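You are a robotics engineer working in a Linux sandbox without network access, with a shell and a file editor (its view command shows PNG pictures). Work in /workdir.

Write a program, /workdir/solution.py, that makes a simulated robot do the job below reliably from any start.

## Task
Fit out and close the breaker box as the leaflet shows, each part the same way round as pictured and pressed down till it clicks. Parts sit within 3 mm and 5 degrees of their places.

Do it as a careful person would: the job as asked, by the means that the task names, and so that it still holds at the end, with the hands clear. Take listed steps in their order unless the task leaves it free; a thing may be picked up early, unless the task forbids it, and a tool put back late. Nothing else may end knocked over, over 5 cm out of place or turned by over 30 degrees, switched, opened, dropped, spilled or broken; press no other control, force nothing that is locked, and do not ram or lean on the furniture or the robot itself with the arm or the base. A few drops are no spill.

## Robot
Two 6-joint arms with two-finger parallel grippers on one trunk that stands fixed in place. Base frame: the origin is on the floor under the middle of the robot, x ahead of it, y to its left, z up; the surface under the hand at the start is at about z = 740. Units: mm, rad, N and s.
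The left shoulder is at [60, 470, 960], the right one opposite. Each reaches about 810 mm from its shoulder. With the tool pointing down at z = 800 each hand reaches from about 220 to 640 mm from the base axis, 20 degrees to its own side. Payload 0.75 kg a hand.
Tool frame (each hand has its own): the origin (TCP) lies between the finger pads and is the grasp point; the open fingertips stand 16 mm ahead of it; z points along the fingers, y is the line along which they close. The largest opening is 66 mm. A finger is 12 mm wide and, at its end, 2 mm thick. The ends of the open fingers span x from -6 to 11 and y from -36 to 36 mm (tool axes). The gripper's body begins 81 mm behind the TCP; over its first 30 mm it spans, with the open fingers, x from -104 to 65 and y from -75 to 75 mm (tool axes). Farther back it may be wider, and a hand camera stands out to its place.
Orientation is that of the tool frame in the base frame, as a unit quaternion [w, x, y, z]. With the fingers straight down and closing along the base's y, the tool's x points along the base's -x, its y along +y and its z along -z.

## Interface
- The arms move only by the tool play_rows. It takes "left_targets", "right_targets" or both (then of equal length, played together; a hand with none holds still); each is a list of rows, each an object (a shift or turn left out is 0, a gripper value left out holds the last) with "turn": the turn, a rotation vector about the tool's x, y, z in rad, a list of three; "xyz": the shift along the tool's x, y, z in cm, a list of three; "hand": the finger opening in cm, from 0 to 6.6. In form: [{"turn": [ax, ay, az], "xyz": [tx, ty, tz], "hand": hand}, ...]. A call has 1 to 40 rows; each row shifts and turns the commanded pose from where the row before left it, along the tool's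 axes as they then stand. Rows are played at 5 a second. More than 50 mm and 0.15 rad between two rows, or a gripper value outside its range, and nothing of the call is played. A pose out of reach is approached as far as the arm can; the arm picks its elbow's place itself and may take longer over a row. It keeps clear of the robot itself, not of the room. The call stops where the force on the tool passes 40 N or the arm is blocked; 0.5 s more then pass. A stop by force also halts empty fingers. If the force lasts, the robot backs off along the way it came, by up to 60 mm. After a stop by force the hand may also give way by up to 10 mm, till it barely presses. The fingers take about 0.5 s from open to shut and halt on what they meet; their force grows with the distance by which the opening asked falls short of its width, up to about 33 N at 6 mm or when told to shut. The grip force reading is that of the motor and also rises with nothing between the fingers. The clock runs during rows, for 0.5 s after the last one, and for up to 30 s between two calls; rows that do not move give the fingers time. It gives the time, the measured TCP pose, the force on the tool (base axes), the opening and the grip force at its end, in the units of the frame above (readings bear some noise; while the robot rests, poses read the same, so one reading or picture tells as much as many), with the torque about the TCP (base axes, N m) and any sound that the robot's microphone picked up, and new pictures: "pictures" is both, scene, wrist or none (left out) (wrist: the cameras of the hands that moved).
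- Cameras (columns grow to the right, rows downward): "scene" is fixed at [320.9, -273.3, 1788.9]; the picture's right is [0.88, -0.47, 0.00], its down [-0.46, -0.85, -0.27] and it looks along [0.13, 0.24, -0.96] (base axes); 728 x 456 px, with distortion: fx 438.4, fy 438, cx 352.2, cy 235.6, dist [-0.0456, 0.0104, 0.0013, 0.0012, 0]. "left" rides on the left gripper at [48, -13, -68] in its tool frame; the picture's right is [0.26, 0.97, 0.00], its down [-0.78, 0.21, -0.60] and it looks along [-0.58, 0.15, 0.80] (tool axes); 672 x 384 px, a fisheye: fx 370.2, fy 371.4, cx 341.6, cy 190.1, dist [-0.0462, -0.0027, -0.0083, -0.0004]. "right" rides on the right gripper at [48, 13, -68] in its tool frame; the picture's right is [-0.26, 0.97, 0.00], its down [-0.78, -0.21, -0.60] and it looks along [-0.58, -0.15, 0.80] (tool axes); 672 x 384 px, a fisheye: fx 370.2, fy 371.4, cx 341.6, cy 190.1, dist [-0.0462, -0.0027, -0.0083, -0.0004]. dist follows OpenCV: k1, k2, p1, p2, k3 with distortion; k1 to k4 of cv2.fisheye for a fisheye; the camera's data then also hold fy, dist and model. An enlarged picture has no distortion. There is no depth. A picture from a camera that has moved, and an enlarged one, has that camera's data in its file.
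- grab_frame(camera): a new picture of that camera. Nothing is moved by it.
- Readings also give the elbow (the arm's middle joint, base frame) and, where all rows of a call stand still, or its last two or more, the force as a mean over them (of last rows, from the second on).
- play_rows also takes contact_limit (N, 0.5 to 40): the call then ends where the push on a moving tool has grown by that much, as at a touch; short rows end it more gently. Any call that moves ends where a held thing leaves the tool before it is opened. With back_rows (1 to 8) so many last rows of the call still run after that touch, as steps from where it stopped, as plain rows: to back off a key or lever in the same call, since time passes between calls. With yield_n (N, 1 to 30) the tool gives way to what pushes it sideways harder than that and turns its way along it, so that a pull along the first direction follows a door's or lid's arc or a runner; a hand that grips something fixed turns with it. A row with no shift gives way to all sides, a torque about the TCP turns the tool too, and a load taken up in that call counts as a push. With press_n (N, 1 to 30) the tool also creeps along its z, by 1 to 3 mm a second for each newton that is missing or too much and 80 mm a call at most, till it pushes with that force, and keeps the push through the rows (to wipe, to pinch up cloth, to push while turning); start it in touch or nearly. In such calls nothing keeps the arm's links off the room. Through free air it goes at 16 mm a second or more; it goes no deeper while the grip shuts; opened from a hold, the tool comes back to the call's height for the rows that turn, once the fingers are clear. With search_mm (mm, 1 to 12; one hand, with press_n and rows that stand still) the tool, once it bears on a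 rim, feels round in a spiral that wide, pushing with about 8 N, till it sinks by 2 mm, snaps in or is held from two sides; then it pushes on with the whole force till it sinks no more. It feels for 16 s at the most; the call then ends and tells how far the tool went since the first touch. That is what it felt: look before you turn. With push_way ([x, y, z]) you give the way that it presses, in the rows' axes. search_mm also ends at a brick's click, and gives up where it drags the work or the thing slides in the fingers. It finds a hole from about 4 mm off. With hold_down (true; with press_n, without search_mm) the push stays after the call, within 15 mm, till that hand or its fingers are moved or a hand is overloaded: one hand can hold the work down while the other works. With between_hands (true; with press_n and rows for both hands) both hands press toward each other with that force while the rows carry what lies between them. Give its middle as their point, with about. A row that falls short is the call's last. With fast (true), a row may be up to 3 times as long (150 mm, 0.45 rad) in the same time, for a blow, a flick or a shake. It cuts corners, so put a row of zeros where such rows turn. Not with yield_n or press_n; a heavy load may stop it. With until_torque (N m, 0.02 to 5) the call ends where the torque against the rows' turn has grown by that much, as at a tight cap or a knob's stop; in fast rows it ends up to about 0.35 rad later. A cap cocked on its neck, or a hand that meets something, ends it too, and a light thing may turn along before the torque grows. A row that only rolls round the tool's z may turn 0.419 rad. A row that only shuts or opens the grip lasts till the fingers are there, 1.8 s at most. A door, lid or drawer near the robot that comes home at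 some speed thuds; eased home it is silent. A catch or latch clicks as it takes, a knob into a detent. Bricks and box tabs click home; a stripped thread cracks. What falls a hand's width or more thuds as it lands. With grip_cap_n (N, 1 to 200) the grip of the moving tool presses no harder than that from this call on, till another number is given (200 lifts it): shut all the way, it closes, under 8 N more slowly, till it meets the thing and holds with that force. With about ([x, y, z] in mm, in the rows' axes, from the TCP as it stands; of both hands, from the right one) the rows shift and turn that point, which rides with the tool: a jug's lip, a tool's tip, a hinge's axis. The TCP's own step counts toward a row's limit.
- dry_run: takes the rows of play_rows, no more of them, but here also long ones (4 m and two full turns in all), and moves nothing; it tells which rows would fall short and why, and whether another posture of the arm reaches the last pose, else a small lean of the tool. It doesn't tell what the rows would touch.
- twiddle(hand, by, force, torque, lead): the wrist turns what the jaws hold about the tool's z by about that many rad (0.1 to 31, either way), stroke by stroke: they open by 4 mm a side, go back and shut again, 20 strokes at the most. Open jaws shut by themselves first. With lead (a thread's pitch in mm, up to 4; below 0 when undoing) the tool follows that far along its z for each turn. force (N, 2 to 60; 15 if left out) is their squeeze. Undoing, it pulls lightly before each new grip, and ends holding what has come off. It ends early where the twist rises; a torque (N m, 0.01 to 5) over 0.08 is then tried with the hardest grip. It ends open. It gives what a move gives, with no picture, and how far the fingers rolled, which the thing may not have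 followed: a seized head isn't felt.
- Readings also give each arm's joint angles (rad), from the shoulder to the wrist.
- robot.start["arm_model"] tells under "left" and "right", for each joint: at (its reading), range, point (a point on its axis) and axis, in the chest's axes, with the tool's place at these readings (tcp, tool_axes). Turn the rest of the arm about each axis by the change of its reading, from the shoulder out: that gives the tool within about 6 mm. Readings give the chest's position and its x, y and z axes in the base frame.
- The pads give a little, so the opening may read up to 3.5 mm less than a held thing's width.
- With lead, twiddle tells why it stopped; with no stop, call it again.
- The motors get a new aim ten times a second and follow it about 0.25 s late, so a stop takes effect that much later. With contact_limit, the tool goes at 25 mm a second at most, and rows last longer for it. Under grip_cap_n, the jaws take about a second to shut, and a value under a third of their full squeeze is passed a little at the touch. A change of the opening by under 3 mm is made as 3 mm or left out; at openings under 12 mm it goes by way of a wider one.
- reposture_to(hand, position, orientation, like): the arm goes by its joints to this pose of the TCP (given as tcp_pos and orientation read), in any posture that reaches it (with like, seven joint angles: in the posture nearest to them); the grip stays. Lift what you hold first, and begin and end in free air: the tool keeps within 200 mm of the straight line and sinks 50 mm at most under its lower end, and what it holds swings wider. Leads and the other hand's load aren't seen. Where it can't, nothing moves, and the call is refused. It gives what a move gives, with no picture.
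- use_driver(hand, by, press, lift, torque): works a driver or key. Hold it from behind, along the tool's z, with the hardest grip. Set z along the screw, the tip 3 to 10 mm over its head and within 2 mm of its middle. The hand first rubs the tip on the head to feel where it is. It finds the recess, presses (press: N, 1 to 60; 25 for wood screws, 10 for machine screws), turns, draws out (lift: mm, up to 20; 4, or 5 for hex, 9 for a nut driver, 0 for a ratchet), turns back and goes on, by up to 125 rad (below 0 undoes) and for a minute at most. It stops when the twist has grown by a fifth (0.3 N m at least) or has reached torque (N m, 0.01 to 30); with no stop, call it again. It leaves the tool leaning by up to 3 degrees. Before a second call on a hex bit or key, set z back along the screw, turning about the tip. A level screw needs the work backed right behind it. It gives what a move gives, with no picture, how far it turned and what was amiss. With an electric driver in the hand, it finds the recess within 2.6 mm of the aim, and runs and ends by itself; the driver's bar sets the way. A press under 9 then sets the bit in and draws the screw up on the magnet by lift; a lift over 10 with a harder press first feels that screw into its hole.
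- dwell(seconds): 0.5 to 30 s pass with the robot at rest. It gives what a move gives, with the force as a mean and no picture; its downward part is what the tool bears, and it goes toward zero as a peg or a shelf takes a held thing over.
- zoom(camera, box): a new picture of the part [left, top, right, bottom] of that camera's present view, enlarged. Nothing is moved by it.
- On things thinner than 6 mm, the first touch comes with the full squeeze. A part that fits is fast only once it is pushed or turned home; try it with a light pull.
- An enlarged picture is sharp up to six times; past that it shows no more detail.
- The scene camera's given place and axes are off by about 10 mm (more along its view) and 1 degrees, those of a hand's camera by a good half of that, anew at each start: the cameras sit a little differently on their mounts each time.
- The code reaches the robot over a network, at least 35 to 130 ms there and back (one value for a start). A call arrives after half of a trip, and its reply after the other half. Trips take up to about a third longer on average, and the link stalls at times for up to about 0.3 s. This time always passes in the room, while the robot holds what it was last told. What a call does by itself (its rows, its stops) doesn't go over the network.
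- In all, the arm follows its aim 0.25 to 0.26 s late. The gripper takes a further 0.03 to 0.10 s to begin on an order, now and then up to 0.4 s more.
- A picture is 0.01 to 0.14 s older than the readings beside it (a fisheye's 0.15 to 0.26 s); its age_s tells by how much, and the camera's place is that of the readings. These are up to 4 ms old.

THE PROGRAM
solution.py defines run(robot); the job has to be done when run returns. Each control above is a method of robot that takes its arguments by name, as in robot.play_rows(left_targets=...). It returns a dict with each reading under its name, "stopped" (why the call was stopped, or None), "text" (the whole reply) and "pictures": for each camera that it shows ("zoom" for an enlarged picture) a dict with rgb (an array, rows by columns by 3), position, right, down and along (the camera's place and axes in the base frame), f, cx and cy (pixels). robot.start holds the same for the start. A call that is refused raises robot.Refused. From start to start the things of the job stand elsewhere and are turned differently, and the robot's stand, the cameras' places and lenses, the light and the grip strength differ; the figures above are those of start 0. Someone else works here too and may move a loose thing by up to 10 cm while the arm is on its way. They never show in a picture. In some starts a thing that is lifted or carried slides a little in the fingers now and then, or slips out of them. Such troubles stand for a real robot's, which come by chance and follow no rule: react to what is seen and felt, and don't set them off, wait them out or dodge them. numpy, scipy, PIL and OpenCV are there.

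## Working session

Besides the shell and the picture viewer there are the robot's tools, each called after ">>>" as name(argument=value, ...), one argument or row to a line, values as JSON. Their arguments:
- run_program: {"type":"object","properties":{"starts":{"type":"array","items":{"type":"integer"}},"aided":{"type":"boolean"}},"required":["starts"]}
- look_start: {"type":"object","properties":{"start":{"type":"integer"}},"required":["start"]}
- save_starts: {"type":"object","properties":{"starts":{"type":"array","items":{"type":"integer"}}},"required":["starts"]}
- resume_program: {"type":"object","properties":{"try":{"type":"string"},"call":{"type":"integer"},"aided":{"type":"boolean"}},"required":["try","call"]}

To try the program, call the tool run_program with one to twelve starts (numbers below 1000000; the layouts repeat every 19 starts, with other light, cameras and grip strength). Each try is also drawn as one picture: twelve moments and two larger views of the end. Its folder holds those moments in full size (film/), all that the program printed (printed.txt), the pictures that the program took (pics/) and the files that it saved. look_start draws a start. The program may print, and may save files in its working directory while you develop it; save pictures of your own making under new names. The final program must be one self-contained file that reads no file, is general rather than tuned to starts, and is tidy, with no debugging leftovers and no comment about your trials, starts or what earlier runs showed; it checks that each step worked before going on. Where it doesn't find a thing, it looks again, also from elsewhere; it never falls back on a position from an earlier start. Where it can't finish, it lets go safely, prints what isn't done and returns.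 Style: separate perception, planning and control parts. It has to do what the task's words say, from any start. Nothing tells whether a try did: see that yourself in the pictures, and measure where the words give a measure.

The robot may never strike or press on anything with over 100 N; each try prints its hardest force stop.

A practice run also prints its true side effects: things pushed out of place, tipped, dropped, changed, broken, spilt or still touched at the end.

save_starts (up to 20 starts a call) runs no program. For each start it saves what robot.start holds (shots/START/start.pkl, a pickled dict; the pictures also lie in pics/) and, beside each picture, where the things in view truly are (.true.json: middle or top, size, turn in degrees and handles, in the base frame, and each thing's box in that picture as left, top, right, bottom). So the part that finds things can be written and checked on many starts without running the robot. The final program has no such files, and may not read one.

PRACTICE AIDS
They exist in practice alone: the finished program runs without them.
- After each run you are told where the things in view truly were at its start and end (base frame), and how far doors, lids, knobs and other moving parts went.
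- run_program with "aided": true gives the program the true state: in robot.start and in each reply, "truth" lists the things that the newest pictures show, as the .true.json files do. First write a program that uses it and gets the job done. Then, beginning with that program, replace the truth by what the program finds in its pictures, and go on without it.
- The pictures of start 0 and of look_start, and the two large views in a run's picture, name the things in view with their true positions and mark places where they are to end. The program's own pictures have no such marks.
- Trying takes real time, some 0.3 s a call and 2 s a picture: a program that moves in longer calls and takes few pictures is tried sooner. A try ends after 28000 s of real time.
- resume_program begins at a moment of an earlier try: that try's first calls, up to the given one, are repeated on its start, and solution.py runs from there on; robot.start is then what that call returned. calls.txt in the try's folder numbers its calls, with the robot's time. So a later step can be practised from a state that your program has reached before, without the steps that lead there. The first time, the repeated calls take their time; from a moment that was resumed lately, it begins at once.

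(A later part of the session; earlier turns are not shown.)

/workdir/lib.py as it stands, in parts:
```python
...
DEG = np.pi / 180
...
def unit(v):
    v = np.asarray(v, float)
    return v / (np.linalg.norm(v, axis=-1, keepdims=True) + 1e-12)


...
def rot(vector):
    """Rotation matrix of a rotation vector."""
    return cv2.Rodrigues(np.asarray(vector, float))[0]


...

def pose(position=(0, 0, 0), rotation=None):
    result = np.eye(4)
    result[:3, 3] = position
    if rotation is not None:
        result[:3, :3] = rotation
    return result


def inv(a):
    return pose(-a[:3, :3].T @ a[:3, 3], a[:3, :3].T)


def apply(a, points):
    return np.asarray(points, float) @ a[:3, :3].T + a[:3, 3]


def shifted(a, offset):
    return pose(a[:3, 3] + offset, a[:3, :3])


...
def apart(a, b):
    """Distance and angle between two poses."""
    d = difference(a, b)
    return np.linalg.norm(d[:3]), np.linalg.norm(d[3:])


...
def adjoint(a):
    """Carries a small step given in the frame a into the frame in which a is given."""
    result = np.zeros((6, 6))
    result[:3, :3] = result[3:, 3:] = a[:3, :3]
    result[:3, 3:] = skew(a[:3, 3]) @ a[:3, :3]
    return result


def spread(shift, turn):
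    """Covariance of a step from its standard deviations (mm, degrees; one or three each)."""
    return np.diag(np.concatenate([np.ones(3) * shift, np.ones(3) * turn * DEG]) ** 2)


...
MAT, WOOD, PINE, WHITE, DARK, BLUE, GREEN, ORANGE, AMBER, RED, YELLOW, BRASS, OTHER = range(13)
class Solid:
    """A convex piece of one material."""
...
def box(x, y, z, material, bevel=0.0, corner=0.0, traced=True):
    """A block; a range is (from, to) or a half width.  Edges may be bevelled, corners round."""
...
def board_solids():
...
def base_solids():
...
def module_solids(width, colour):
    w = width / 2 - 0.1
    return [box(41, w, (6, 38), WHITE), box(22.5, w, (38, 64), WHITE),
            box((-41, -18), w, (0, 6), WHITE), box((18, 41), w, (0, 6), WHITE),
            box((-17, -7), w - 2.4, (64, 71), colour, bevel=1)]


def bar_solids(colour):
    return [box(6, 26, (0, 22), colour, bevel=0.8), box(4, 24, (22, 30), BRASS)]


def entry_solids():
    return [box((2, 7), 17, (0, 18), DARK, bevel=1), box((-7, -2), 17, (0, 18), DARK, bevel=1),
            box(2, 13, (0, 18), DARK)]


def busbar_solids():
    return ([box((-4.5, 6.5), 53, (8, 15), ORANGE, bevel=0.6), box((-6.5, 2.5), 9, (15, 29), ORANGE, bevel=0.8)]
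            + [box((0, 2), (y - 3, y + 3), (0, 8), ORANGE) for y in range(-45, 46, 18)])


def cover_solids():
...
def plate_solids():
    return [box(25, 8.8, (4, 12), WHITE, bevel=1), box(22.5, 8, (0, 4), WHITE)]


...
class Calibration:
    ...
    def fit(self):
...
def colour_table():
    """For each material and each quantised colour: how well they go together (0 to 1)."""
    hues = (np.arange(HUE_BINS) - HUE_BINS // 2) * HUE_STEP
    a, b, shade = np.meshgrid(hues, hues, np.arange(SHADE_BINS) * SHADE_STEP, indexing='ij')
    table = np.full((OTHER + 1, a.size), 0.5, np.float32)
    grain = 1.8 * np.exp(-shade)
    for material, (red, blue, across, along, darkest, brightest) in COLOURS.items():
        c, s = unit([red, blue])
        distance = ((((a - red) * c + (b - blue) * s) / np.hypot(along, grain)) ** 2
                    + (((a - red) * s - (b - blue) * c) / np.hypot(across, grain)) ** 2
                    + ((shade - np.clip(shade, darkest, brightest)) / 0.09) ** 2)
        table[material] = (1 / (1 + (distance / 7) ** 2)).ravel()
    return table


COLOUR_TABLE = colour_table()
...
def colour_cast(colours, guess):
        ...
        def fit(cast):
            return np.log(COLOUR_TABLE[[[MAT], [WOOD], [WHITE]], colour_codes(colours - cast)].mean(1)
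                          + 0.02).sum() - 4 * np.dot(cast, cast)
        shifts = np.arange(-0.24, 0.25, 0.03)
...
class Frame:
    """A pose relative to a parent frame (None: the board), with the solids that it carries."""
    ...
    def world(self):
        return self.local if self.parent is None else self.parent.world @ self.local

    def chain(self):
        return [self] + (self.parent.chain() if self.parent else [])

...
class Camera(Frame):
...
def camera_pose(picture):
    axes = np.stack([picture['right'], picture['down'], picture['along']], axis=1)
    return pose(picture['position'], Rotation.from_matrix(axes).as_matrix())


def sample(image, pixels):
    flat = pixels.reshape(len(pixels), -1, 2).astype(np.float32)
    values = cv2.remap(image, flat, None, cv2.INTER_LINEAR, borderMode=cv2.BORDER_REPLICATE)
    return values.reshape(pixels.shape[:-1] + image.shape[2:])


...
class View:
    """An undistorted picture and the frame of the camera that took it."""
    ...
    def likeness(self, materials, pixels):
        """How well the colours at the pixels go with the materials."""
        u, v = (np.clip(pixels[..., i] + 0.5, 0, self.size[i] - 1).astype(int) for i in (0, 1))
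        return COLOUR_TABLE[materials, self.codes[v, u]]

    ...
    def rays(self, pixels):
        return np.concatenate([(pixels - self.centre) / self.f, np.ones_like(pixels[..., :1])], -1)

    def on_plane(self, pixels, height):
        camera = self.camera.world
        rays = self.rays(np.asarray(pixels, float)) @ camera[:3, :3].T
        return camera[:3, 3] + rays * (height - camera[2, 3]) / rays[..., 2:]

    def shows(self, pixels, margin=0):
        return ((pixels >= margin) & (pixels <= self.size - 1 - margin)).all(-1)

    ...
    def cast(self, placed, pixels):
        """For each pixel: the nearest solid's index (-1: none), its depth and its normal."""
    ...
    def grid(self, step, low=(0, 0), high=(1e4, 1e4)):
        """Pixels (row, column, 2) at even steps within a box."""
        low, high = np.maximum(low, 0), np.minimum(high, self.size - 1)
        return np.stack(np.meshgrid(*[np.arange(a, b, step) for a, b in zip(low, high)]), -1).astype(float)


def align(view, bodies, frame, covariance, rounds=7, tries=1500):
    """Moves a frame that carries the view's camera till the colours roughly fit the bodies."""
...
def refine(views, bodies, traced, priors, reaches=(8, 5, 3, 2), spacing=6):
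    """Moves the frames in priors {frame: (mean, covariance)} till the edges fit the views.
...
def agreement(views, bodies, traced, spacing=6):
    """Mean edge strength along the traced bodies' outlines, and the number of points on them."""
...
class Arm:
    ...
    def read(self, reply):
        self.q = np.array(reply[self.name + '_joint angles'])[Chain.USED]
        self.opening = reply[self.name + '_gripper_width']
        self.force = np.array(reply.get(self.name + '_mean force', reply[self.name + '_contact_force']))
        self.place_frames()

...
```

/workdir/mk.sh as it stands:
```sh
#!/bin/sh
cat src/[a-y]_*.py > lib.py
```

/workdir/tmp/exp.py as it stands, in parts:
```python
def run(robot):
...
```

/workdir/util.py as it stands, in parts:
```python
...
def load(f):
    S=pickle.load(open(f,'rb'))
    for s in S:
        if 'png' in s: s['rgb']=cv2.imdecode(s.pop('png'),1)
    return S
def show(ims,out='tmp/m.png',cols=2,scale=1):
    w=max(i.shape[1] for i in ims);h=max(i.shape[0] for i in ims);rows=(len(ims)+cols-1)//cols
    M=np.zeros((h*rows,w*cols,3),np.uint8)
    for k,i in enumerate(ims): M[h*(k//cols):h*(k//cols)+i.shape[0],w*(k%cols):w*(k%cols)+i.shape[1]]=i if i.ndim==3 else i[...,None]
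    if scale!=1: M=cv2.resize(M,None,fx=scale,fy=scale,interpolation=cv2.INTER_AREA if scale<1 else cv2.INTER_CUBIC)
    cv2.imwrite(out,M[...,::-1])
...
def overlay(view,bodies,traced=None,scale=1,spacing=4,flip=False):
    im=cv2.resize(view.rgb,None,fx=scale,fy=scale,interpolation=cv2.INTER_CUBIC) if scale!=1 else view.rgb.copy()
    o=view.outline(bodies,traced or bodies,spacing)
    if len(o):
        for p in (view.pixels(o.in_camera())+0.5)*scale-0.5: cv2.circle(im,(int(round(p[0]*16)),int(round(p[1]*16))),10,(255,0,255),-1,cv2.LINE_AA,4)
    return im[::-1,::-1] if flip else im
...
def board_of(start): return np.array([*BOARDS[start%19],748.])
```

View /workdir/tmp/m.png

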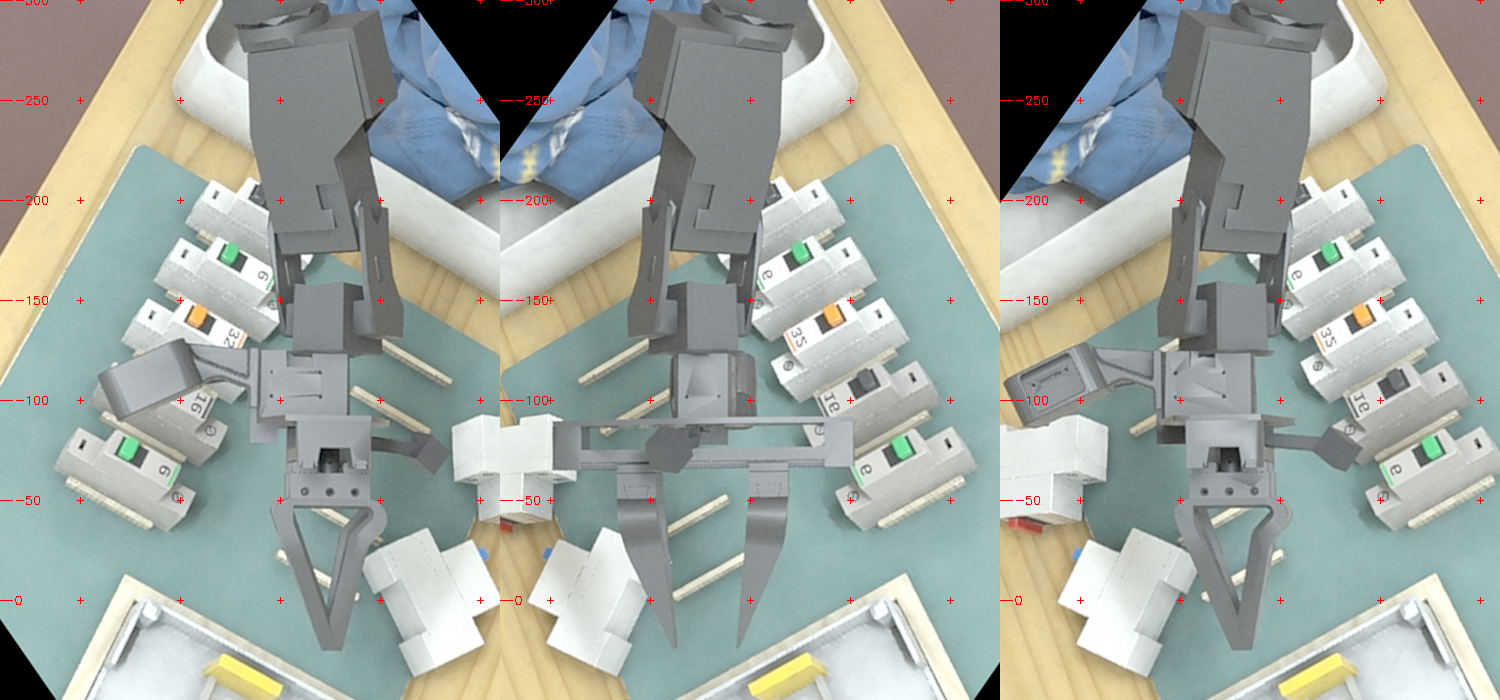

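```bash
cd /workdir
python3 - <<'E'
import re
p='src/d_vision.py'; s=open(p).read()
s=s.replace('how well they go together (0 to 1)."""\n    hues','how well they go together (0 to 250)."""\n    hues')
s=s.replace("table = np.full((OTHER + 1, a.size), 0.5, np.float32)","table = np.full((OTHER + 1, a.size), 125, np.uint8)")
s=s.replace("table[material] = (1 / (1 + (distance / 7) ** 2)).ravel()","table[material] = (250 / (1 + (distance / 7) ** 2)).ravel()")
s=s.replace("                          + 0.02).sum() - 4","                          + 5).sum() - 4")
s=s.replace("return COLOUR_TABLE[materials, self.codes[v, u]]","return COLOUR_TABLE[materials, self.codes[v, u]] * np.float32(1 / 250)")
open(p,'w').write(s)
p='src/a_geometry.py'; s=open(p).read()
s=s.replace('''def pose(position=(0, 0, 0), rotation=None):
    result = np.eye(4)
    result[:3, 3] = position
    if rotation is not None:
        result[:3, :3] = rotation
    return result
''','''def pose(position=(0, 0, 0), rotation=np.eye(3)):
    """One pose, or an array of them."""
    result = np.zeros(np.broadcast_shapes(np.shape(position)[:-1], np.shape(rotation)[:-2]) + (4, 4))
    result[..., :3, :3], result[..., :3, 3], result[..., 3, 3] = rotation, position, 1
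    return result
''')
s=s.replace('''def shifted(a, offset):
    return pose(a[:3, 3] + offset, a[:3, :3])
''','''def apply_all(poses, points):
    """The points as each of the poses carries them: x, y and z, each indexed by pose and point."""
    rows = np.float32(poses[:, :3]).transpose(1, 0, 2).reshape(-1, 4)
    return (rows @ np.float32(np.c_[points, np.ones(len(points))].T)).reshape(3, len(poses), len(points))


def shifted(a, offset):
    return pose(a[..., :3, 3] + offset, a[..., :3, :3])
''')
open(p,'w').write(s)
E
cat >> src/b_models.py <<'E'


def prism(outline, y, material=OTHER):
    """An outline in x and z, drawn out between two values of y."""
    return Solid([(x, end, z) for x, z in outline for end in y], material, traced=False)


def gripper_solids():
    """Rail, the two cameras, housing and wrist."""
    return [box(22, 75, (-104, -77), OTHER, traced=False),
            prism([(-100, -98), (-111, -120), (-70, -139), (-20, -133), (-20, -112), (-63, -114)], (-22, 22)),
            prism([(20, -84), (54, -67), (65, -80), (52, -93), (20, -93)], (-25, 25)),
            box((-39, 22), 25, (-133, -88), OTHER, traced=False), box(36, 36, (-235, -133), OTHER, traced=False)]


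def scatter_points(solid, density):
    """Points spread evenly over a solid, their normals, and the area that each stands for."""
    hull = ConvexHull(solid.vertices)
    a, b, c = solid.vertices[hull.simplices].transpose(1, 0, 2)
    areas = np.linalg.norm(np.cross(b - a, c - a), axis=1) / 2
    count = int(areas.sum() * density) + 1
    at = (np.arange(count) + 0.5) * areas.sum() / count
    face = np.searchsorted(np.cumsum(areas), at)
    u = np.sqrt((np.cumsum(areas)[face] - at) / areas[face])[:, None]
    v = (np.arange(count) * 0.618034 + 0.5)[:, None] % 1
    return (a[face] + u * ((1 - v) * (b - a)[face] + v * (c - a)[face]), hull.equations[face, :3],
            np.full(count, areas.sum() / count))


def pierced(solid, origins, directions):
    """For each origin and direction: whether that ray meets the solid."""
    slope = directions @ solid.planes[:, :3].T + 1e-9
    t = -(origins @ solid.planes[:, :3].T + solid.planes[:, 3])[:, None] / slope
    return np.where(slope < 0, t, 0).max(-1) < np.where(slope < 0, 1e9, t).min(-1)


def sphere(count):
    z, angle = np.linspace(-1, 1, 2 * count + 1)[1::2], np.arange(count) * 2.399963
    return np.c_[np.sqrt(1 - z * z) * np.cos(angle), np.sqrt(1 - z * z) * np.sin(angle), z]


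SIGHT_LINES = sphere(150)
RESTS = np.array([rot(v * 90 * DEG) for v in (0 * X, X, -X, Y, -Y, 2 * X)]).round()
UPRIGHT, ON_SIDE, ON_FACE, UPSIDE_DOWN = [0], [1, 2], [3, 4], [5]
YAWS = np.array([rot(Z * a * DEG) for a in range(0, 360, 30)])


class Shape:
    """A kind of part.

    mark is the material by which it is told.  A grip is the axis along which the fingers shut and
    the block that they pinch.  parks are the rests in which it may be put down, twins the half
    turns that leave it as it is.
    """

    def __init__(self, name, solids, mark, grips, parks, twins=(), rests=range(6)):
        self.name, self.solids, self.mark, self.grips = name, solids, mark, grips
        vertices = np.vstack([s.vertices for s in solids])
        self.corners = vertices[ConvexHull(vertices).vertices]
        self.low, self.high = vertices.min(0), vertices.max(0)
        self.middle, self.radius = (self.low + self.high) / 2, np.linalg.norm(self.high - self.low) / 2
        self.twins = np.array([pose(self.middle, rot(axis * np.pi)) @ pose(-self.middle) for axis in (0 * Z, *twins)])
        self.turns, self.parks = (self.distinct((YAWS @ RESTS[list(r), None]).reshape(-1, 3, 3)) for r in (rests, parks))

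        areas = np.array([ConvexHull(s.vertices).area for s in solids])
        marked = np.array([s.material == mark for s in solids])
        stress = np.where(marked, max(1, 0.25 * areas.sum() / areas[marked].sum()), 1)
        density = (300 + 4 * self.radius) / (areas @ stress)
        patches = [scatter_points(s, k * density) for s, k in zip(solids, stress)]
        source = np.repeat(np.arange(len(solids)), [len(p[0]) for p in patches])
        points, normals, weights = map(np.concatenate, zip(*patches))
        hidden = np.any([pierced(s, points + 0.3 * normals, SIGHT_LINES) & (source != i)[:, None]
                         for i, s in enumerate(solids)], axis=0)
        outside = ~hidden.all(1)
        self.points, self.normals = points[outside], normals[outside]
        self.materials = np.array([s.material for s in solids])[source[outside]]
        self.exposure = np.float32(~hidden.T * weights * stress[source])[:, outside]
        self.exposure /= (self.exposure * np.maximum(SIGHT_LINES @ self.normals.T, 0)).sum(1).mean()
        self.mark_centre = self.points[self.materials == mark].mean(0)
        self.mark_area = areas[marked].sum() / 4
        self.skin = np.vstack([self.corners, self.points[::3]])

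    def distinct(self, turns):
        kept = []
        for turn in turns:
            if not any(abs(k @ self.twins[:, :3, :3] - turn).max((1, 2)).min() < 0.01 for k in kept):
                kept.append(turn)
        return np.array(kept)

    def nearest(self, placed, like):
        """Of the poses in which the part looks as placed, the one most like the given."""
        return min(placed @ self.twins, key=lambda p: apart(p, like)[1])


def grip(axis, x, y, z):
    return axis, np.array([(-r, r) if np.isscalar(r) else r for r in (x, y, z)], float).T


def module(name, width, colour):
    w = width / 2 - 0.1
    grips = [grip(axis, 22.5, w, (38, 64)) for axis in (0, 1)] + [grip(1, 30, w, (6, 38))]
    return Shape(name, module_solids(width, colour), colour,
                 grips + [grip(2, x, w, (0, 38)) for x in ((-41, -25), (25, 41))], UPRIGHT + ON_SIDE)


def bar(name, colour):
    grips = [grip(0, 6, 14, (4, 22)), grip(1, 6, 26, (4, 22)), grip(2, 4, 14, (0, 30))]
    return Shape(name, bar_solids(colour), colour, grips, UPRIGHT + ON_FACE, [Z])


BASE = Shape('base', base_solids(), YELLOW, [grip(0, (-78, -75), 40, (8, 24))], UPRIGHT, rests=UPRIGHT)
COVER = Shape('cover', cover_solids(), YELLOW,
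              [grip(0, x, 20, (45, 60)) for x in ((-66, -57), (57, 66))], UPRIGHT, rests=UPRIGHT)
MAIN_SWITCH, SAFETY_SWITCH = module('main switch', 36, RED), module('safety switch', 36, BLUE)
ORANGE_BREAKER, GREEN_BREAKER, BLACK_BREAKER = (
    module(name + ' breaker', 18, colour) for name, colour in (('orange', AMBER), ('green', GREEN), ('black', DARK)))
NEUTRAL_BAR, EARTH_BAR = bar('neutral bar', BLUE), bar('earth bar', GREEN)
BUSBAR = Shape('busbar', busbar_solids(), ORANGE,
               [grip(axis, (-6.5, 2.5), 9, (15, 29)) for axis in (0, 1)] + [grip(0, (-4.5, 6.5), 14, (8, 15))], ON_FACE)
PLATE = Shape('blanking plate', plate_solids(), WHITE,
              [grip(0, 25, 8.8, (4, 12)), grip(1, 14, 8.8, (4, 12)), grip(2, 14, 8, (0, 12))],
              UPRIGHT + ON_SIDE + UPSIDE_DOWN, [Z])
ENTRY = Shape('cable entry', entry_solids(), DARK,
              [grip(0, 7, 10, (0, 18)), grip(1, 7, 17, (0, 18)), grip(2, 7, 10, (0, 18))], UPRIGHT + ON_FACE, [X, Y, Z])

# The leaflet: each part, in the order of fitting, with its place in the base.
LEAFLET = ([(ENTRY, (-76.5, y, 6)) for y in (60, -60)]
           + [(NEUTRAL_BAR, (58, 48, 3)), (EARTH_BAR, (58, -48, 3)), (MAIN_SWITCH, (0, 81, 5)), (SAFETY_SWITCH, (0, 45, 5))]
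           + [(shape, (0, 18 - 18 * i, 5))
              for i, shape in enumerate([ORANGE_BREAKER] + 2 * [BLACK_BREAKER] + 2 * [GREEN_BREAKER])]
           + [(BUSBAR, (-33, -9, 35)), (COVER, (0, 0, 24)), (PLATE, (0, -72, 65)), (PLATE, (0, -90, 65))])
LARGEST_FIRST = [BASE, COVER, MAIN_SWITCH, SAFETY_SWITCH, ORANGE_BREAKER, GREEN_BREAKER, BLACK_BREAKER,
                 BUSBAR, NEUTRAL_BAR, EARTH_BAR, PLATE, ENTRY]
NEST = pose([55, 0, 0])
E
./mk.sh; time python3 -c "
from lib import *
import resource
for s in LARGEST_FIRST: print(s.name,len(s.points),len(s.turns),len(s.parks),len(s.skin),s.mark_centre.round(1),round(s.mark_area),(s.materials==s.mark).sum())
print(resource.getrusage(0).ru_maxrss/1000)"
```

```text
base 779 12 12 312 [ -0.4 103.3  21.6] 1003 167
cover 734 12 12 285 [-33.   -1.5  45.1] 1397 92
main switch 393 72 36 153 [-12.   -0.9  68.6] 270 85
safety switch 393 72 36 153 [-12.   -0.9  68.6] 270 85
orange breaker 418 72 36 162 [-11.9   0.1  68.4] 127 87
green breaker 418 72 36 162 [-11.9   0.1  68.4] 127 87
black breaker 418 72 36 162 [-11.9   0.1  68.4] 127 87
busbar 493 72 24 203 [ 0.5 -0.2 12.2] 1427 493
neutral bar 364 36 18 146 [ 0.  -0.2  9.6] 975 266
earth bar 364 36 18 146 [ 0.  -0.2  9.6] 975 266
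blanking plate 283 36 24 119 [0.  0.2 6.1] 1147 283
cable entry 240 18 12 104 [-0.1  1.2  8.9] 1126 240
168.44
real	0m2.378s
user	0m2.379s
sys	0m0.168s
```

```bash
cd /workdir && cat > src/e_search.py <<'E'


# ======================================================================================
# Perception: finding parts
# ======================================================================================

class Relief:
    """The height of everything on the table, cell by cell."""

    CELL, LOW, SIZE = 1.5, np.array([-420, -660]), (560, 880)

    def __init__(self, bodies, heights=None):
        self.heights = np.full(self.SIZE, -8, np.float32) if heights is None else heights.copy()
        for body in bodies:
            placed = body.world
            for solid in body.solids:
                self.add(solid, placed)

    def add(self, solid, placed):
        cells = (apply(placed, solid.vertices)[:, :2] - self.LOW) / self.CELL
        (i, j), (k, m) = np.clip(np.ceil([cells.min(0), cells.max(0)]), 0, self.SIZE).astype(int)
        normals = solid.planes[:, :3] @ placed[:3, :3].T
        x, y = self.LOW[0] + self.CELL * np.arange(i, k)[:, None], self.LOW[1] + self.CELL * np.arange(j, m)
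        top, bottom = 1e4, -1e4
        for (a, b, c), d in zip(normals, solid.planes[:, 3] - normals @ placed[:3, 3]):
            z = -(a * x + b * y + d) / (c + 1e-9)
            top, bottom = (np.minimum(top, z), bottom) if c > -1e-9 else (top, np.maximum(bottom, z))
        np.maximum(self.heights[i:k, j:m], np.where(top >= bottom, top, -8), out=self.heights[i:k, j:m])

    @classmethod
    def cells(cls, x, y):
        i, j = (np.clip((v - np.float32(cls.LOW[n])) / cls.CELL + 0.5, 0, cls.SIZE[n] - 1).astype(np.int32)
                for n, v in enumerate((x, y)))
        return i * cls.SIZE[1] + j

    @classmethod
    def places(cls):
        return cls.LOW + cls.CELL * np.indices(cls.SIZE, np.float32).transpose(1, 2, 0)

    def widened(self, by):
        return cv2.dilate(self.heights, disc(by / self.CELL))

    def without_ridges(self):
        return cv2.morphologyEx(self.heights, cv2.MORPH_OPEN, disc(2))


def disc(radius):
    offsets = np.arange(-int(radius), int(radius) + 1)
    return np.uint8(np.hypot(offsets[:, None], offsets) <= radius + 0.3)


class Evidence:
    """What a view shows that the known bodies do not account for."""

    def __init__(self, view, bodies, step=3):
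        self.view, self.step, self.grid = view, step, view.grid(step)
        placed = view.placed(bodies)
        hit, depth, _ = view.cast(placed, self.grid.reshape(-1, 2))
        self.depth = np.float32(depth.reshape(self.grid.shape[:2]))
        self.materials = np.array([p[1].material for p in placed] + [WOOD])[hit].reshape(self.depth.shape)
        self.explained = np.where(self.materials == OTHER, 1, view.likeness(self.materials, self.grid))
        self.gains = {}

    def gain(self, material, blur):
        if (material, blur) not in self.gains:
            gain = self.view.likeness(material, self.grid) * (1 - 0.5 * self.explained) - 0.15 - 0.35 * self.explained
            self.gains[material, blur] = cv2.GaussianBlur(gain, (0, 0), blur)
        return self.gains[material, blur]

    def exposed(self, shape, poses):
        """For each pose and each point of the shape: its cell in the grid, and how much of it shows."""
        in_camera = inv(self.view.camera.world) @ poses
        x, y, z = apply_all(in_camera, shape.points)
        scale, (rows, columns) = np.float32(self.view.f / self.step) / np.maximum(z, 1), self.depth.shape
        u, v = (scale * c + np.float32(middle / self.step + 0.5) for c, middle in zip((x, y), self.view.centre))
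        inside = (u >= 0) & (u < columns) & (v >= 0) & (v < rows)
        cells = np.where(inside, v.astype(np.int32) * columns + u.astype(np.int32), 0)
        eye = -np.einsum('nji,nj->ni', in_camera[:, :3, :3], in_camera[:, :3, 3]) - shape.middle
        facing = ((eye @ shape.normals.T - ((shape.points - shape.middle) * shape.normals).sum(1))
                  / np.linalg.norm(eye, axis=1, keepdims=True))
        weight = shape.exposure[(eye @ SIGHT_LINES.T).argmax(1)] * np.maximum(np.float32(facing), 0)
        return cells, weight * (inside & (z < self.depth.ravel()[cells] + 6))

    def score(self, shape, poses, blur=0.6):
        """How much more of the picture is accounted for if the shape lies in each of the poses."""
        cells, weight = self.exposed(shape, poses)
        materials, layer = np.unique(shape.materials, return_inverse=True)
        gains = np.array([self.gain(m, blur).ravel() for m in materials])
        return (weight * gains[layer, cells]).sum(1)

    def support(self, shape, placed):
        """How much of the shape shows, and how well its worst material's colour fits."""
        cells, weight = (a[0] for a in self.exposed(shape, placed[None]))
        like = self.view.likeness(shape.materials, self.grid.reshape(-1, 2)[cells])
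        groups = [weight * (shape.materials == m) for m in {shape.mark, shape.solids[0].material}]
        return weight.sum(), min((w @ like + 0.005) / (w.sum() + 0.01) for w in groups)

    def leads(self, shape, count):
        """Pixels at which the shape's mark may be, the likeliest first."""
        fresh = 1 - cv2.dilate(self.explained, disc(0.8))
        per_mm = self.view.f / self.step / np.percentile(self.depth, 25)

        def share(material, size):
            return cv2.GaussianBlur(fresh * self.view.likeness(material, self.grid), (0, 0), size * per_mm)

        size = np.sqrt(shape.mark_area)
        response = share(shape.mark, size / 5) - 0.8 * share(shape.mark, size)
        response *= np.minimum(1, 8 * share(shape.solids[0].material, shape.radius / 2))
        off_board = np.maximum(abs(self.view.on_plane(self.grid, 20)[..., :2] - (20, 0)) - (200, 430), 0)
        response *= np.exp(-((off_board / (60, 80)) ** 2).sum(-1))
        peaks = (response >= cv2.dilate(response, disc(max(size / 2, 12) * per_mm))) & (response > 0.04)
        return self.grid[peaks][np.argsort(-response[peaks])[:count]]


def lay_down(shape, poses, heights):
    """The poses lowered onto the relief, and how much more air there is under each than at rest."""
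    x, y, z = apply_all(poses, shape.skin)
    air = z - heights.ravel()[Relief.cells(x, y)]
    up = poses[:, 2, :3]
    flat = (np.sign(up) * (abs(up) == abs(up).max(1, keepdims=True))) @ shape.skin.T
    return shifted(poses, -air.min(1)[:, None] * Z), air.mean(1) - air.min(1) - flat.mean(1) + flat.min(1)


def search(shape, evidences, heights, seeds, shift, turn, rounds=8):
    """Lets each seed pose climb to a better score; returns the best few, the best first."""
    rng = np.random.default_rng(0)
    for stage in range(rounds):
        brood, shrink = max(900 // len(seeds), 8), 0.72 ** stage
        poses = np.repeat(seeds, brood, 0)
        steps = rng.normal(size=(len(poses), 6)) * np.r_[shift, shift, 0, np.array([0.5, 0.5, 1]) * turn * DEG] * shrink
        steps[1::2, 3:5] = steps[::brood] = 0
        poses = pose(poses[:, :3] @ np.r_[shape.middle, 1] + steps[:, :3],
                     Rotation.from_rotvec(steps[:, 3:]).as_matrix() @ poses[:, :3, :3]) @ pose(-shape.middle)
        poses, air = lay_down(shape, poses, heights)
        scores = np.mean([e.score(shape, poses, 1.5 if stage < 3 else 0.6) for e in evidences], 0) - 0.02 * air
        best = scores.reshape(-1, brood).argmax(1) + brood * np.arange(len(seeds))
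        seeds = poses[best[np.argsort(-scores[best])[:max(len(seeds) * 3 // 5, 8)]]]
    return seeds


def unlike_poses(shape, poses, count):
    kept = []
    for candidate in poses:
        gaps = [apart(k, shape.nearest(candidate, k)) for k in kept]
        if all(shift > 2 or turn > 6 * DEG for shift, turn in gaps):
            kept.append(candidate)
    return kept[:count]


class Part(Frame):
    def __init__(self, shape, placed):
        super().__init__(placed, None, shape.solids)
        self.shape = shape
        self.close_up = None

    @property
    def middle(self):
        return apply(self.world, self.shape.middle)

    def leeway(self, shift, turn):
        """Covariance of the part's pose from deviations about its middle, along the board's axes."""
        carry = adjoint(inv(self.world) @ pose(self.middle))
        return carry @ spread(shift, turn) @ carry.T


def locate(part, views, others, heights, seeds, shift=3, turn=12):
    """Fits a lying part to the views.  Returns how well its colours and its edges fit."""
    shape, results = part.shape, []
    evidences = [Evidence(view, others) for view in views]
    for start in unlike_poses(shape, search(shape, evidences, heights, seeds, shift, turn, 6), 3):
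        part.local = start
        refine(views, others + [part], [part], {part: (start, part.leeway((2, 2, 1.5), (3, 3, 5)))}, spacing=4)
        edges = agreement(views, others + [part], [part], 4)[0]
        gain = np.mean([e.score(shape, part.local[None])[0] for e in evidences])
        results.append((gain + edges, edges, part.local))
    _, edges, part.local = max(results, key=lambda r: r[0])
    shown, colours = np.array([e.support(shape, part.local) for e in evidences]).T
    return np.min(colours[shown > 0.15], initial=float(shown.max() > 0.15)), edges
E
cat > src/f_scene.py <<'E'


# ======================================================================================
# Perception: the whole scene
# ======================================================================================

class Scene:
    """What lies where, as far as the cameras have shown it."""

    AREA = np.array([[-230, -540], [310, 500]])

    def __init__(self, robot):
        self.robot, self.lens = robot, robot.start['pictures']['scene']
        self.board = Frame(pose(), None, board_solids())
        self.base = Part(BASE, NEST)
        self.parts, self.arms = [self.base], []
        self.camera = Camera(shifted(camera_pose(self.lens), [-520, 0, -748]), Frame(pose()))
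        self.fixtures = Relief([self.board]).heights

    @property
    def robot_pose(self):
        return self.camera.world @ inv(camera_pose(self.lens))

    def loose(self, shape=None):
        return [p for p in self.parts if p.parent is None and (p.shape is shape if shape else p is not self.base)]

    def bodies(self, without=None):
        things = [p for p in self.parts if without not in p.chain()]
        return [self.board] + things + [f for arm in self.arms for f in arm.fingers + arm.links]

    def relief(self, without=None):
        hands = {arm.hand for arm in self.arms} | {without}
        return Relief([p for p in self.parts if hands.isdisjoint(p.chain())], self.fixtures)

    def zoom(self, low, high):
        """A picture from the scene camera of a block of space; None if that lies outside its view."""
        lens, size = self.lens, np.array(self.lens['rgb'].shape[1::-1])
        points = apply(inv(self.camera.world), list(itertools.product(*zip(low, high))))
        matrix = np.array([[lens['f'], 0, lens['cx']], [0, lens.get('fy', lens['f']), lens['cy']], [0, 0, 1]])
        pixels = cv2.projectPoints(points, 0 * X, 0 * X, matrix, np.array(lens.get('dist', np.zeros(5))))[0][:, 0]
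        first, last = np.clip([pixels.min(0), pixels.max(0)], 0, size)
        if (last - first).min() < 8:
            return None
        extent = np.maximum(last - first, size / 6)
        first = np.clip((first + last - extent) / 2, 0, size - extent)
        return self.robot.zoom(camera='scene', box=[int(v) for v in (*first, *(first + extent))])['pictures']['zoom']

    def find_board(self):
        """Works out the scene camera's pose over the board."""
        origin, bodies = self.camera.parent, self.bodies()
        view = View(self.zoom((-260, -480, 0), (260, 480, 0)), self.camera)
        align(view, bodies, origin, spread((60, 60, 15), (1, 1, 2)))
        align(view, bodies, origin, spread(15, 1), 4)
        views = [View(self.zoom((-170, y - 150, 0), (170, y + 150, 0)), self.camera) for y in (-280, 0, 280)]
        refine(views, bodies, bodies, {origin: (origin.local, spread(15, 1.5))}, (12, 8, 8, 5, 3, 2, 2))
        return agreement(views, bodies, [self.board])[0]

    def mosaic(self):
        """The table from the scene camera as if that looked straight down, a millimetre to a pixel."""
        (x0, y0), (x1, y1) = self.AREA
        x, y, height = self.camera.world[:3, 3]
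        camera = Camera(pose([x, y, height], np.array([Y, X, -Z]).T))
        camera.tint = self.camera.tint
        rgb = np.zeros((x1 - x0, y1 - y0, 3), np.uint8)
        for rows, columns in itertools.product(np.array_split(np.arange(x0, x1), 2), np.array_split(np.arange(y0, y1), 4)):
            tile = self.zoom((rows[0], columns[0], 0), (rows[-1], columns[-1], 0))
            if tile is not None:
                points = apply(inv(self.camera.world), rows[:, None, None] * X + columns[:, None] * Y)
                pixels = tile['f'] * points[..., :2] / points[..., 2:] + (tile['cx'], tile['cy'])
                rgb[np.ix_(rows - x0, columns - y0)] = sample(tile['rgb'], pixels)
        return View({'rgb': rgb, 'f': height, 'cx': y - y0, 'cy': x - x0}, camera)

    def missing(self, shape):
        return sum(s is shape for s, _ in LEAFLET) + (shape is BASE) - sum(p.shape is shape for p in self.parts)

    def discover(self, view):
        """Looks in a view for the parts that are not accounted for."""
        for shape in LARGEST_FIRST:
            if not self.missing(shape):
                continue
            heights, evidence = self.relief().without_ridges(), Evidence(view, self.bodies(), 2)
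            for pixel in evidence.leads(shape, self.missing(shape) + 5):
                part = self.follow_lead(shape, evidence, heights, pixel)
                if part is not None:
                    self.parts.append(part)
                    if not self.missing(shape):
                        break
                    evidence = Evidence(view, self.bodies(), 2)

    def follow_lead(self, shape, evidence, heights, pixel):
        seeds = pose(evidence.view.on_plane(pixel, 20), shape.turns) @ pose(-shape.mark_centre)
        for _ in range(2):
            marks = lay_down(shape, seeds, heights)[0][:, 2:3] @ np.r_[shape.mark_centre, 1]
            seeds = pose(evidence.view.on_plane(pixel, marks), shape.turns) @ pose(-shape.mark_centre)
        seeds = search(shape, [evidence], heights, seeds, 3 + np.sqrt(shape.mark_area) / 10, 12)
        score = evidence.score(shape, seeds[:1])[0]
        trace('lead', shape.name, pixel, score, evidence.support(shape, seeds[0]))
        if score < 0.15 or evidence.support(shape, seeds[0])[1] < 0.3:
            return None
        part = self.base if shape is BASE else Part(shape, seeds[0])
        part.local = seeds[0]
        part.close_up = self.zoom(part.middle - shape.radius, part.middle + shape.radius * (X + Y))
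        views = [View(part.close_up, self.camera)] if part.close_up else []
        views += [evidence.view] if evidence.view.camera.parent or not views else []
        colours, edges = locate(part, views, self.bodies(), heights, seeds)
        trace('  fit', colours, edges)
        return part if colours > 0.45 and edges > 0.2 else None

    def survey(self):
        view = self.mosaic()
        self.discover(view)
        return view
E
cat > fake.py <<'E'
# offline robot that serves zooms from saved tiles
from lib import *
from util import *
class Fake:
    def __init__(s,run):
        S=load(f'runs/{run}/survey.pkl'); s.S=S; s.n=0; s.b=board_of(int(run.split('start')[1])); s.truth=S[0]['truth']
        s.start=dict(S[0].get('start',{})); s.start['pictures']=dict(s.start.get('pictures',{}),scene=S[0])
        s.tiles=sorted([t for t in S[1:] if t['label'] not in('left','right')],key=lambda t:t['f'])
    def zoom(s,camera,box):
        s.n+=1; g=s.S[0]; K=np.array([[g['f'],0,g['cx']],[0,g['fy'],g['cy']],[0,0,1]]); D=np.array(g['dist']); C=camera_pose(g)
        l,t,r,b=box; p=cv2.undistortPoints(np.array([[(l+r)/2,(t+b)/2],[l,t],[r,t],[l,b],[r,b]],float)[:,None],K,D)[:,0]; p=np.c_[p,np.ones(5)]
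        z=unit(p[0]); x=unit(np.cross(Y,z)); R=np.stack([x,np.cross(z,x),z],1); q=p@R; q=abs(q[:,:2]/q[:,2:]).max(0); f=min(364/q[0],226/q[1])
        U,V=np.meshgrid(np.arange(728.),np.arange(453.)); rays=np.stack([(U-363.5)/f,(V-226)/f,U*0+1],-1)@R.T
        px=cv2.projectPoints(rays[::8,::8].reshape(-1,3),0*X,0*X,K,D)[0].reshape(57,91,2); px=cv2.remap(px.astype(np.float32),np.float32(U/8),np.float32(V/8),1,borderMode=cv2.BORDER_REPLICATE)
        im=cv2.remap(g['rgb'],px,None,1); W=rays@C[:3,:3].T
        for t in s.tiles:
            c=W[::16,::16]@camera_pose(t)[:3,:3]
            if not((abs(c[...,0]/c[...,2])*t['f']<420)&(abs(c[...,1]/c[...,2])*t['f']<280)).any(): continue
            c=W@camera_pose(t)[:3,:3]; u=np.float32(t['f']*c[...,0]/c[...,2]+t['cx']); v=np.float32(t['f']*c[...,1]/c[...,2]+t['cy']); ok=(u>0)&(v>0)&(u<727)&(v<452)
            src=t['rgb'] if t['f']<1.3*f else cv2.GaussianBlur(t['rgb'],(0,0),0.45*t['f']/f); im[ok]=cv2.remap(src,u,v,1)[ok]
        A=C[:3,:3]@R
        return {'pictures':{'zoom':dict(rgb=im,f=f,cx=363.5,cy=226,position=g['position'],right=A[:,0],down=A[:,1],along=A[:,2])}}
E
python3 - <<'E'
import sys; sys.path.insert(0,'/workdir')
from util import *
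S=load('/workdir/runs/016_start19/survey.pkl')
for s in S[:3]: print({k:(np.round(v,3) if k in('position','right','along') else v) for k,v in s.items() if k not in('rgb','truth','start','parked','down')})
E
```

```text
{'position': array([  92.1,  292.6, 2085.7]), 'right': array([-0.73 , -0.683,  0.   ]), 'along': array([ 0.258, -0.276, -0.926]), 'f': 602.6, 'cx': 352.2, 'cy': 235.6, 'fy': 602.0, 'dist': array([-0.0456,  0.0104,  0.0013,  0.0012,  0.    ]), 'model': 'radial', 'age_s': 0.089, 'label': 'scene'}
{'position': array([  92.1,  292.6, 2085.7]), 'right': array([-0.73 , -0.683,  0.   ]), 'along': array([ 0.258, -0.276, -0.926]), 'f': 3598.8, 'cx': 1471.8, 'cy': 216.1, 'age_s': 0.076, 'label': 'tile', 'box': [108, 200, 228, 275]}
{'position': array([  92.1,  292.6, 2085.7]), 'right': array([-0.73 , -0.683,  0.   ]), 'along': array([ 0.258, -0.276, -0.926]), 'f': 3593.8, 'cx': 1470.7, 'cy': -193.4, 'age_s': 0.109, 'label': 'tile', 'box': [108, 268, 228, 343]}
```

```bash
cd /workdir && python3 - <<'E'
s=open('fake.py').read()
s=s.replace("z=unit(p[0]); x=unit(np.cross(Y,z)); R=np.stack([x,np.cross(z,x),z],1); q=p@R; q=abs(q[:,:2]/q[:,2:]).max(0); f=min(364/q[0],226/q[1])","R=np.eye(3); q=abs(p-p[0]).max(0); f=min(364/q[0],226/q[1]); cx,cy=363.5-f*p[0,0],226-f*p[0,1]")
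s=s.replace("(U-363.5)/f,(V-226)/f","(U-cx)/f,(V-cy)/f").replace("cx=363.5,cy=226,pos","cx=cx,cy=cy,pos")
open('fake.py','w').write(s)
E
cat > t4.py <<'E'
import lib,sys,time
from fake import *
np.set_printoptions(precision=2,suppress=True,linewidth=200,legacy='1.25')
L=open('tmp/t4.log','w')
def fmt(a): return f'{a:.2f}' if isinstance(a,(float,np.floating)) else ' '.join(map(fmt,a)) if isinstance(a,tuple) else str(a)
lib.trace=lambda *a: print(*map(fmt,a),file=L,flush=True)
RUNS={0:'016_start19',1:'016_start20',2:'016_start21',4:'016_start23',5:'016_start24',8:'016_start27',9:'016_start28',11:'016_start30',12:'016_start31',13:'016_start32',17:'016_start36',3:'005_start3',7:'005_start7',15:'005_start15',14:'008_start14'}
if __name__=='__main__':
  for k in [int(a) for a in sys.argv[1:]] or RUNS:
    lib.trace('=====',k); t=time.process_time(); r=Fake(RUNS[k]); sc=Scene(r); ag=sc.find_board(); v=sc.survey(); out=[]
    for p in sc.loose():
        key=p.shape.name.split()[0]; T=[t for t in r.truth if key in t['name']]
        V=apply(p.world,p.shape.corners); c=(V.min(0)+V.max(0))/2; c=p.middle; t0=min(T,key=lambda t:np.linalg.norm(t['centre']-r.b-c)); e=c-(t0['centre']-r.b); tilt=np.arccos(np.clip(p.world[2,2],-1,1))/DEG
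        dt=min(abs(tilt-t0['tilt']),abs(180-tilt-t0['tilt']) if p.shape is ENTRY else 999)
        if np.linalg.norm(e)>2.8 or dt>4: out.append(f"{key} {e.round(0)} t{tilt:.0f}/{t0['tilt']:.0f}")
    print(k,'ag %.2f'%ag,'zooms',r.n,'%.0fs'%(time.process_time()-t),'MISSING' if any(sc.missing(s) for s in LARGEST_FIRST) else '',[s.name for s in LARGEST_FIRST if sc.missing(s)],*out)
    show([overlay(v,sc.bodies(),scale=1.5,spacing=2,flip=True)],f'tmp/det{k}.png',1)
E
./mk.sh; python3 t4.py 8; cat tmp/t4.log
```

```text
8 ag 0.40 zooms 42 23s MISSING ['main switch', 'safety switch', 'orange breaker', 'green breaker', 'black breaker', 'earth bar', 'blanking plate'] cover [-0. 18.  1.] t1/0 blanking [195. 144.  18.] t70/0 cable [0. 2. 9.] t119/120
===== 8
lead cover [302. 278.] 0.78 1.52 0.69
  fit 0.73 0.46
lead main switch [820. 422.] 0.74 1.00 0.39
  fit 0.11 0.22
lead safety switch [768. 432.] 0.76 1.02 0.56
  fit 0.24 0.21
lead safety switch [1038.  278.] 0.50 0.76 0.50
  fit 0.62 0.08
lead safety switch [1036.  192.] 0.55 0.69 0.37
  fit 0.79 0.04
lead safety switch [1028.  220.] 0.47 0.75 0.36
  fit 0.69 0.03
lead safety switch [154. 328.] 0.02 0.88 0.16
lead safety switch [388. 302.] -0.08 0.75 0.11
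lead orange breaker [822. 166.] 0.32 0.65 0.40
  fit 0.37 0.20
lead orange breaker [776. 398.] 0.89 1.26 0.07
lead orange breaker [778. 428.] 0.88 1.22 0.07
lead orange breaker [138. 280.] 0.07 0.84 0.18
lead orange breaker [874. 406.] 0.89 1.24 0.10
lead orange breaker [368. 392.] 0.09 0.78 0.26
lead green breaker [714. 164.] 0.44 0.66 0.86
  fit 0.79 0.53
lead green breaker [876. 166.] 0.48 0.69 0.85
  fit 0.82 0.15
lead green breaker [714. 196.] 0.08 0.92 0.48
lead green breaker [216. 168.] 0.19 0.51 0.57
  fit 0.47 0.05
lead green breaker [148. 296.] 0.21 0.52 0.50
  fit 0.50 0.10
lead green breaker [150. 328.] -0.25 0.81 0.23
lead green breaker [384. 304.] -0.07 0.64 0.16
lead black breaker [928. 166.] 0.56 0.79 0.88
  fit 0.77 0.18
lead black breaker [766. 162.] 0.46 0.62 0.89
  fit 0.87 0.43
lead black breaker [774. 200.] 0.20 0.34 0.50
  fit 0.50 0.11
lead black breaker [386.  74.] 0.21 0.65 0.41
  fit 0.39 0.08
lead black breaker [1012.  416.] 0.72 0.94 0.91
  fit 0.93 0.03
lead black breaker [430.  60.] 0.14 0.64 0.38
lead black breaker [382.  94.] 0.22 0.72 0.37
  fit 0.40 0.09
lead busbar [532. 120.] 0.70 1.00 0.90
  fit 0.88 0.48
lead neutral bar [352. 170.] 0.37 0.68 0.77
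  fit 0.76 0.33
lead earth bar [254. 172.] 0.33 0.72 0.69
  fit 0.77 0.05
lead earth bar [876. 166.] 0.33 0.82 0.33
  fit 0.32 0.08
lead earth bar [150. 312.] 0.24 1.07 0.12
lead earth bar [388. 358.] 0.00 0.88 0.13
lead earth bar [388. 300.] 0.11 0.91 0.13
lead earth bar [388. 268.] 0.10 0.89 0.13
lead blanking plate [208. 104.] 0.87 1.27 0.90
  fit 0.88 0.20
lead blanking plate [820. 140.] 0.65 1.17 0.73
  fit 0.75 0.17
lead blanking plate [924. 196.] 0.97 1.26 0.96
  fit 0.94 0.16
lead blanking plate [348. 314.] 0.60 0.85 0.93
  fit 0.96 0.21
lead blanking plate [922. 142.] 0.93 1.23 0.94
  fit 0.95 0.13
lead blanking plate [120. 374.] 0.77 1.07 0.90
  fit 0.89 0.05
lead blanking plate [872. 140.] 0.74 1.21 0.81
  fit 0.79 0.15
lead cable entry [444.  56.] 0.71 1.10 0.84
  fit 0.87 0.29
lead cable entry [382.  80.] 0.67 1.20 0.84
  fit 0.87 0.43
```

View /workdir/tmp/det8.png

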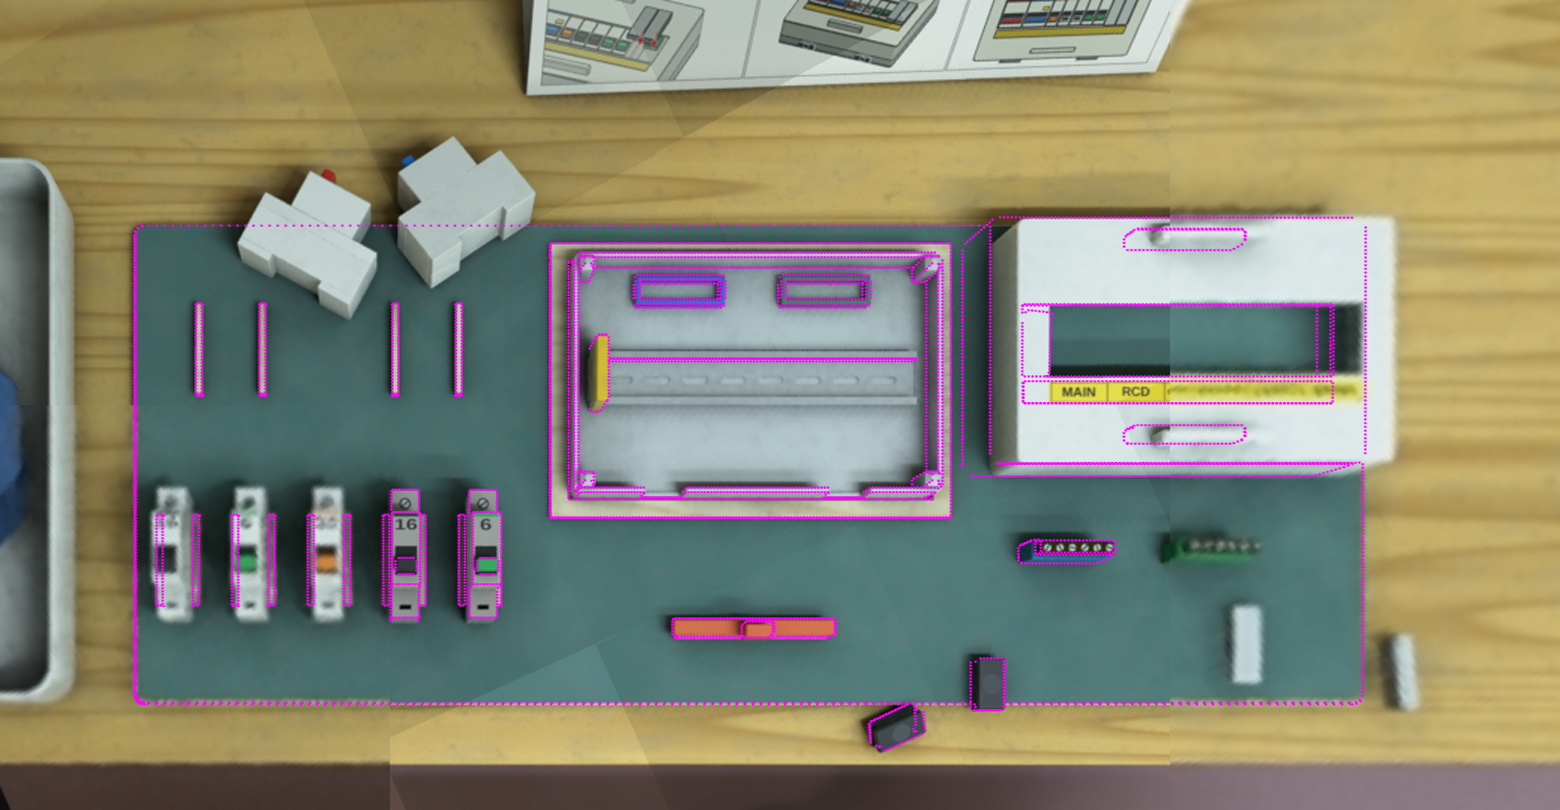

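```bash
cd /workdir && python3 - <<'E'
s=open('fake.py').read()
s=s.replace("(abs(c[...,0]/c[...,2])*t['f']<420)&(abs(c[...,1]/c[...,2])*t['f']<280)","(abs(c[...,0]/c[...,2]*t['f']+t['cx']-364)<420)&(abs(c[...,1]/c[...,2]*t['f']+t['cy']-226)<280)")
open('fake.py','w').write(s)
p='src/f_scene.py'; s=open(p).read()
s=s.replace("3 + np.sqrt(shape.mark_area) / 10, 12)","2 + shape.radius / 10, 12)")
open(p,'w').write(s)
E
./mk.sh; python3 t4.py 8; cat tmp/t4.log
```

```text
8 ag 0.40 zooms 34 19s MISSING ['safety switch'] cable [-0.  3.  7.] t83/120
===== 8
lead cover [150. 278.] 1.07 1.51 0.85
  fit 0.85 0.60
lead main switch [820. 422.] 0.74 1.00 0.39
  fit 0.50 0.61
lead safety switch [768. 432.] 0.71 1.01 0.12
lead safety switch [1036.  276.] 0.52 0.70 0.50
  fit 0.61 0.04
lead safety switch [1036.  188.] 0.50 0.66 0.36
  fit 0.71 0.05
lead safety switch [1028.  224.] 0.44 0.62 0.36
  fit 0.77 0.07
lead safety switch [352. 170.] -0.11 0.82 0.12
lead safety switch [318. 166.] -0.13 0.71 0.10
lead orange breaker [822. 164.] 0.41 0.65 0.76
  fit 0.74 0.44
lead green breaker [714. 164.] 0.44 0.65 0.86
  fit 0.79 0.53
lead green breaker [876. 164.] 0.48 0.69 0.88
  fit 0.78 0.62
lead black breaker [766. 162.] 0.46 0.62 0.89
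  fit 0.87 0.45
lead black breaker [932. 168.] 0.55 0.74 0.96
  fit 0.91 0.65
lead busbar [532. 120.] 0.73 1.07 0.87
  fit 0.90 0.55
lead neutral bar [352. 170.] 0.37 0.69 0.75
  fit 0.75 0.41
lead earth bar [256. 170.] 0.42 0.66 0.91
  fit 0.95 0.33
lead blanking plate [210. 112.] 0.97 1.27 0.97
  fit 0.96 0.55
lead blanking plate [700. 406.] 1.06 1.26 0.99
  fit 0.99 0.01
lead blanking plate [378.  84.] 0.40 0.63 0.86
  fit 0.78 0.17
lead blanking plate [748. 424.] 1.06 1.27 0.99
  fit 0.99 0.02
lead blanking plate [746. 372.] 1.02 1.26 0.98
  fit 0.99 0.07
lead blanking plate [104.  96.] 0.50 1.16 0.63
  fit 0.56 0.44
lead cable entry [144. 304.] 0.19 0.81 0.62
  fit 0.59 0.09
lead cable entry [444.  56.] 0.73 1.13 0.84
  fit 0.84 0.39
lead cable entry [382.  80.] 0.67 1.20 0.83
  fit 0.87 0.43
```

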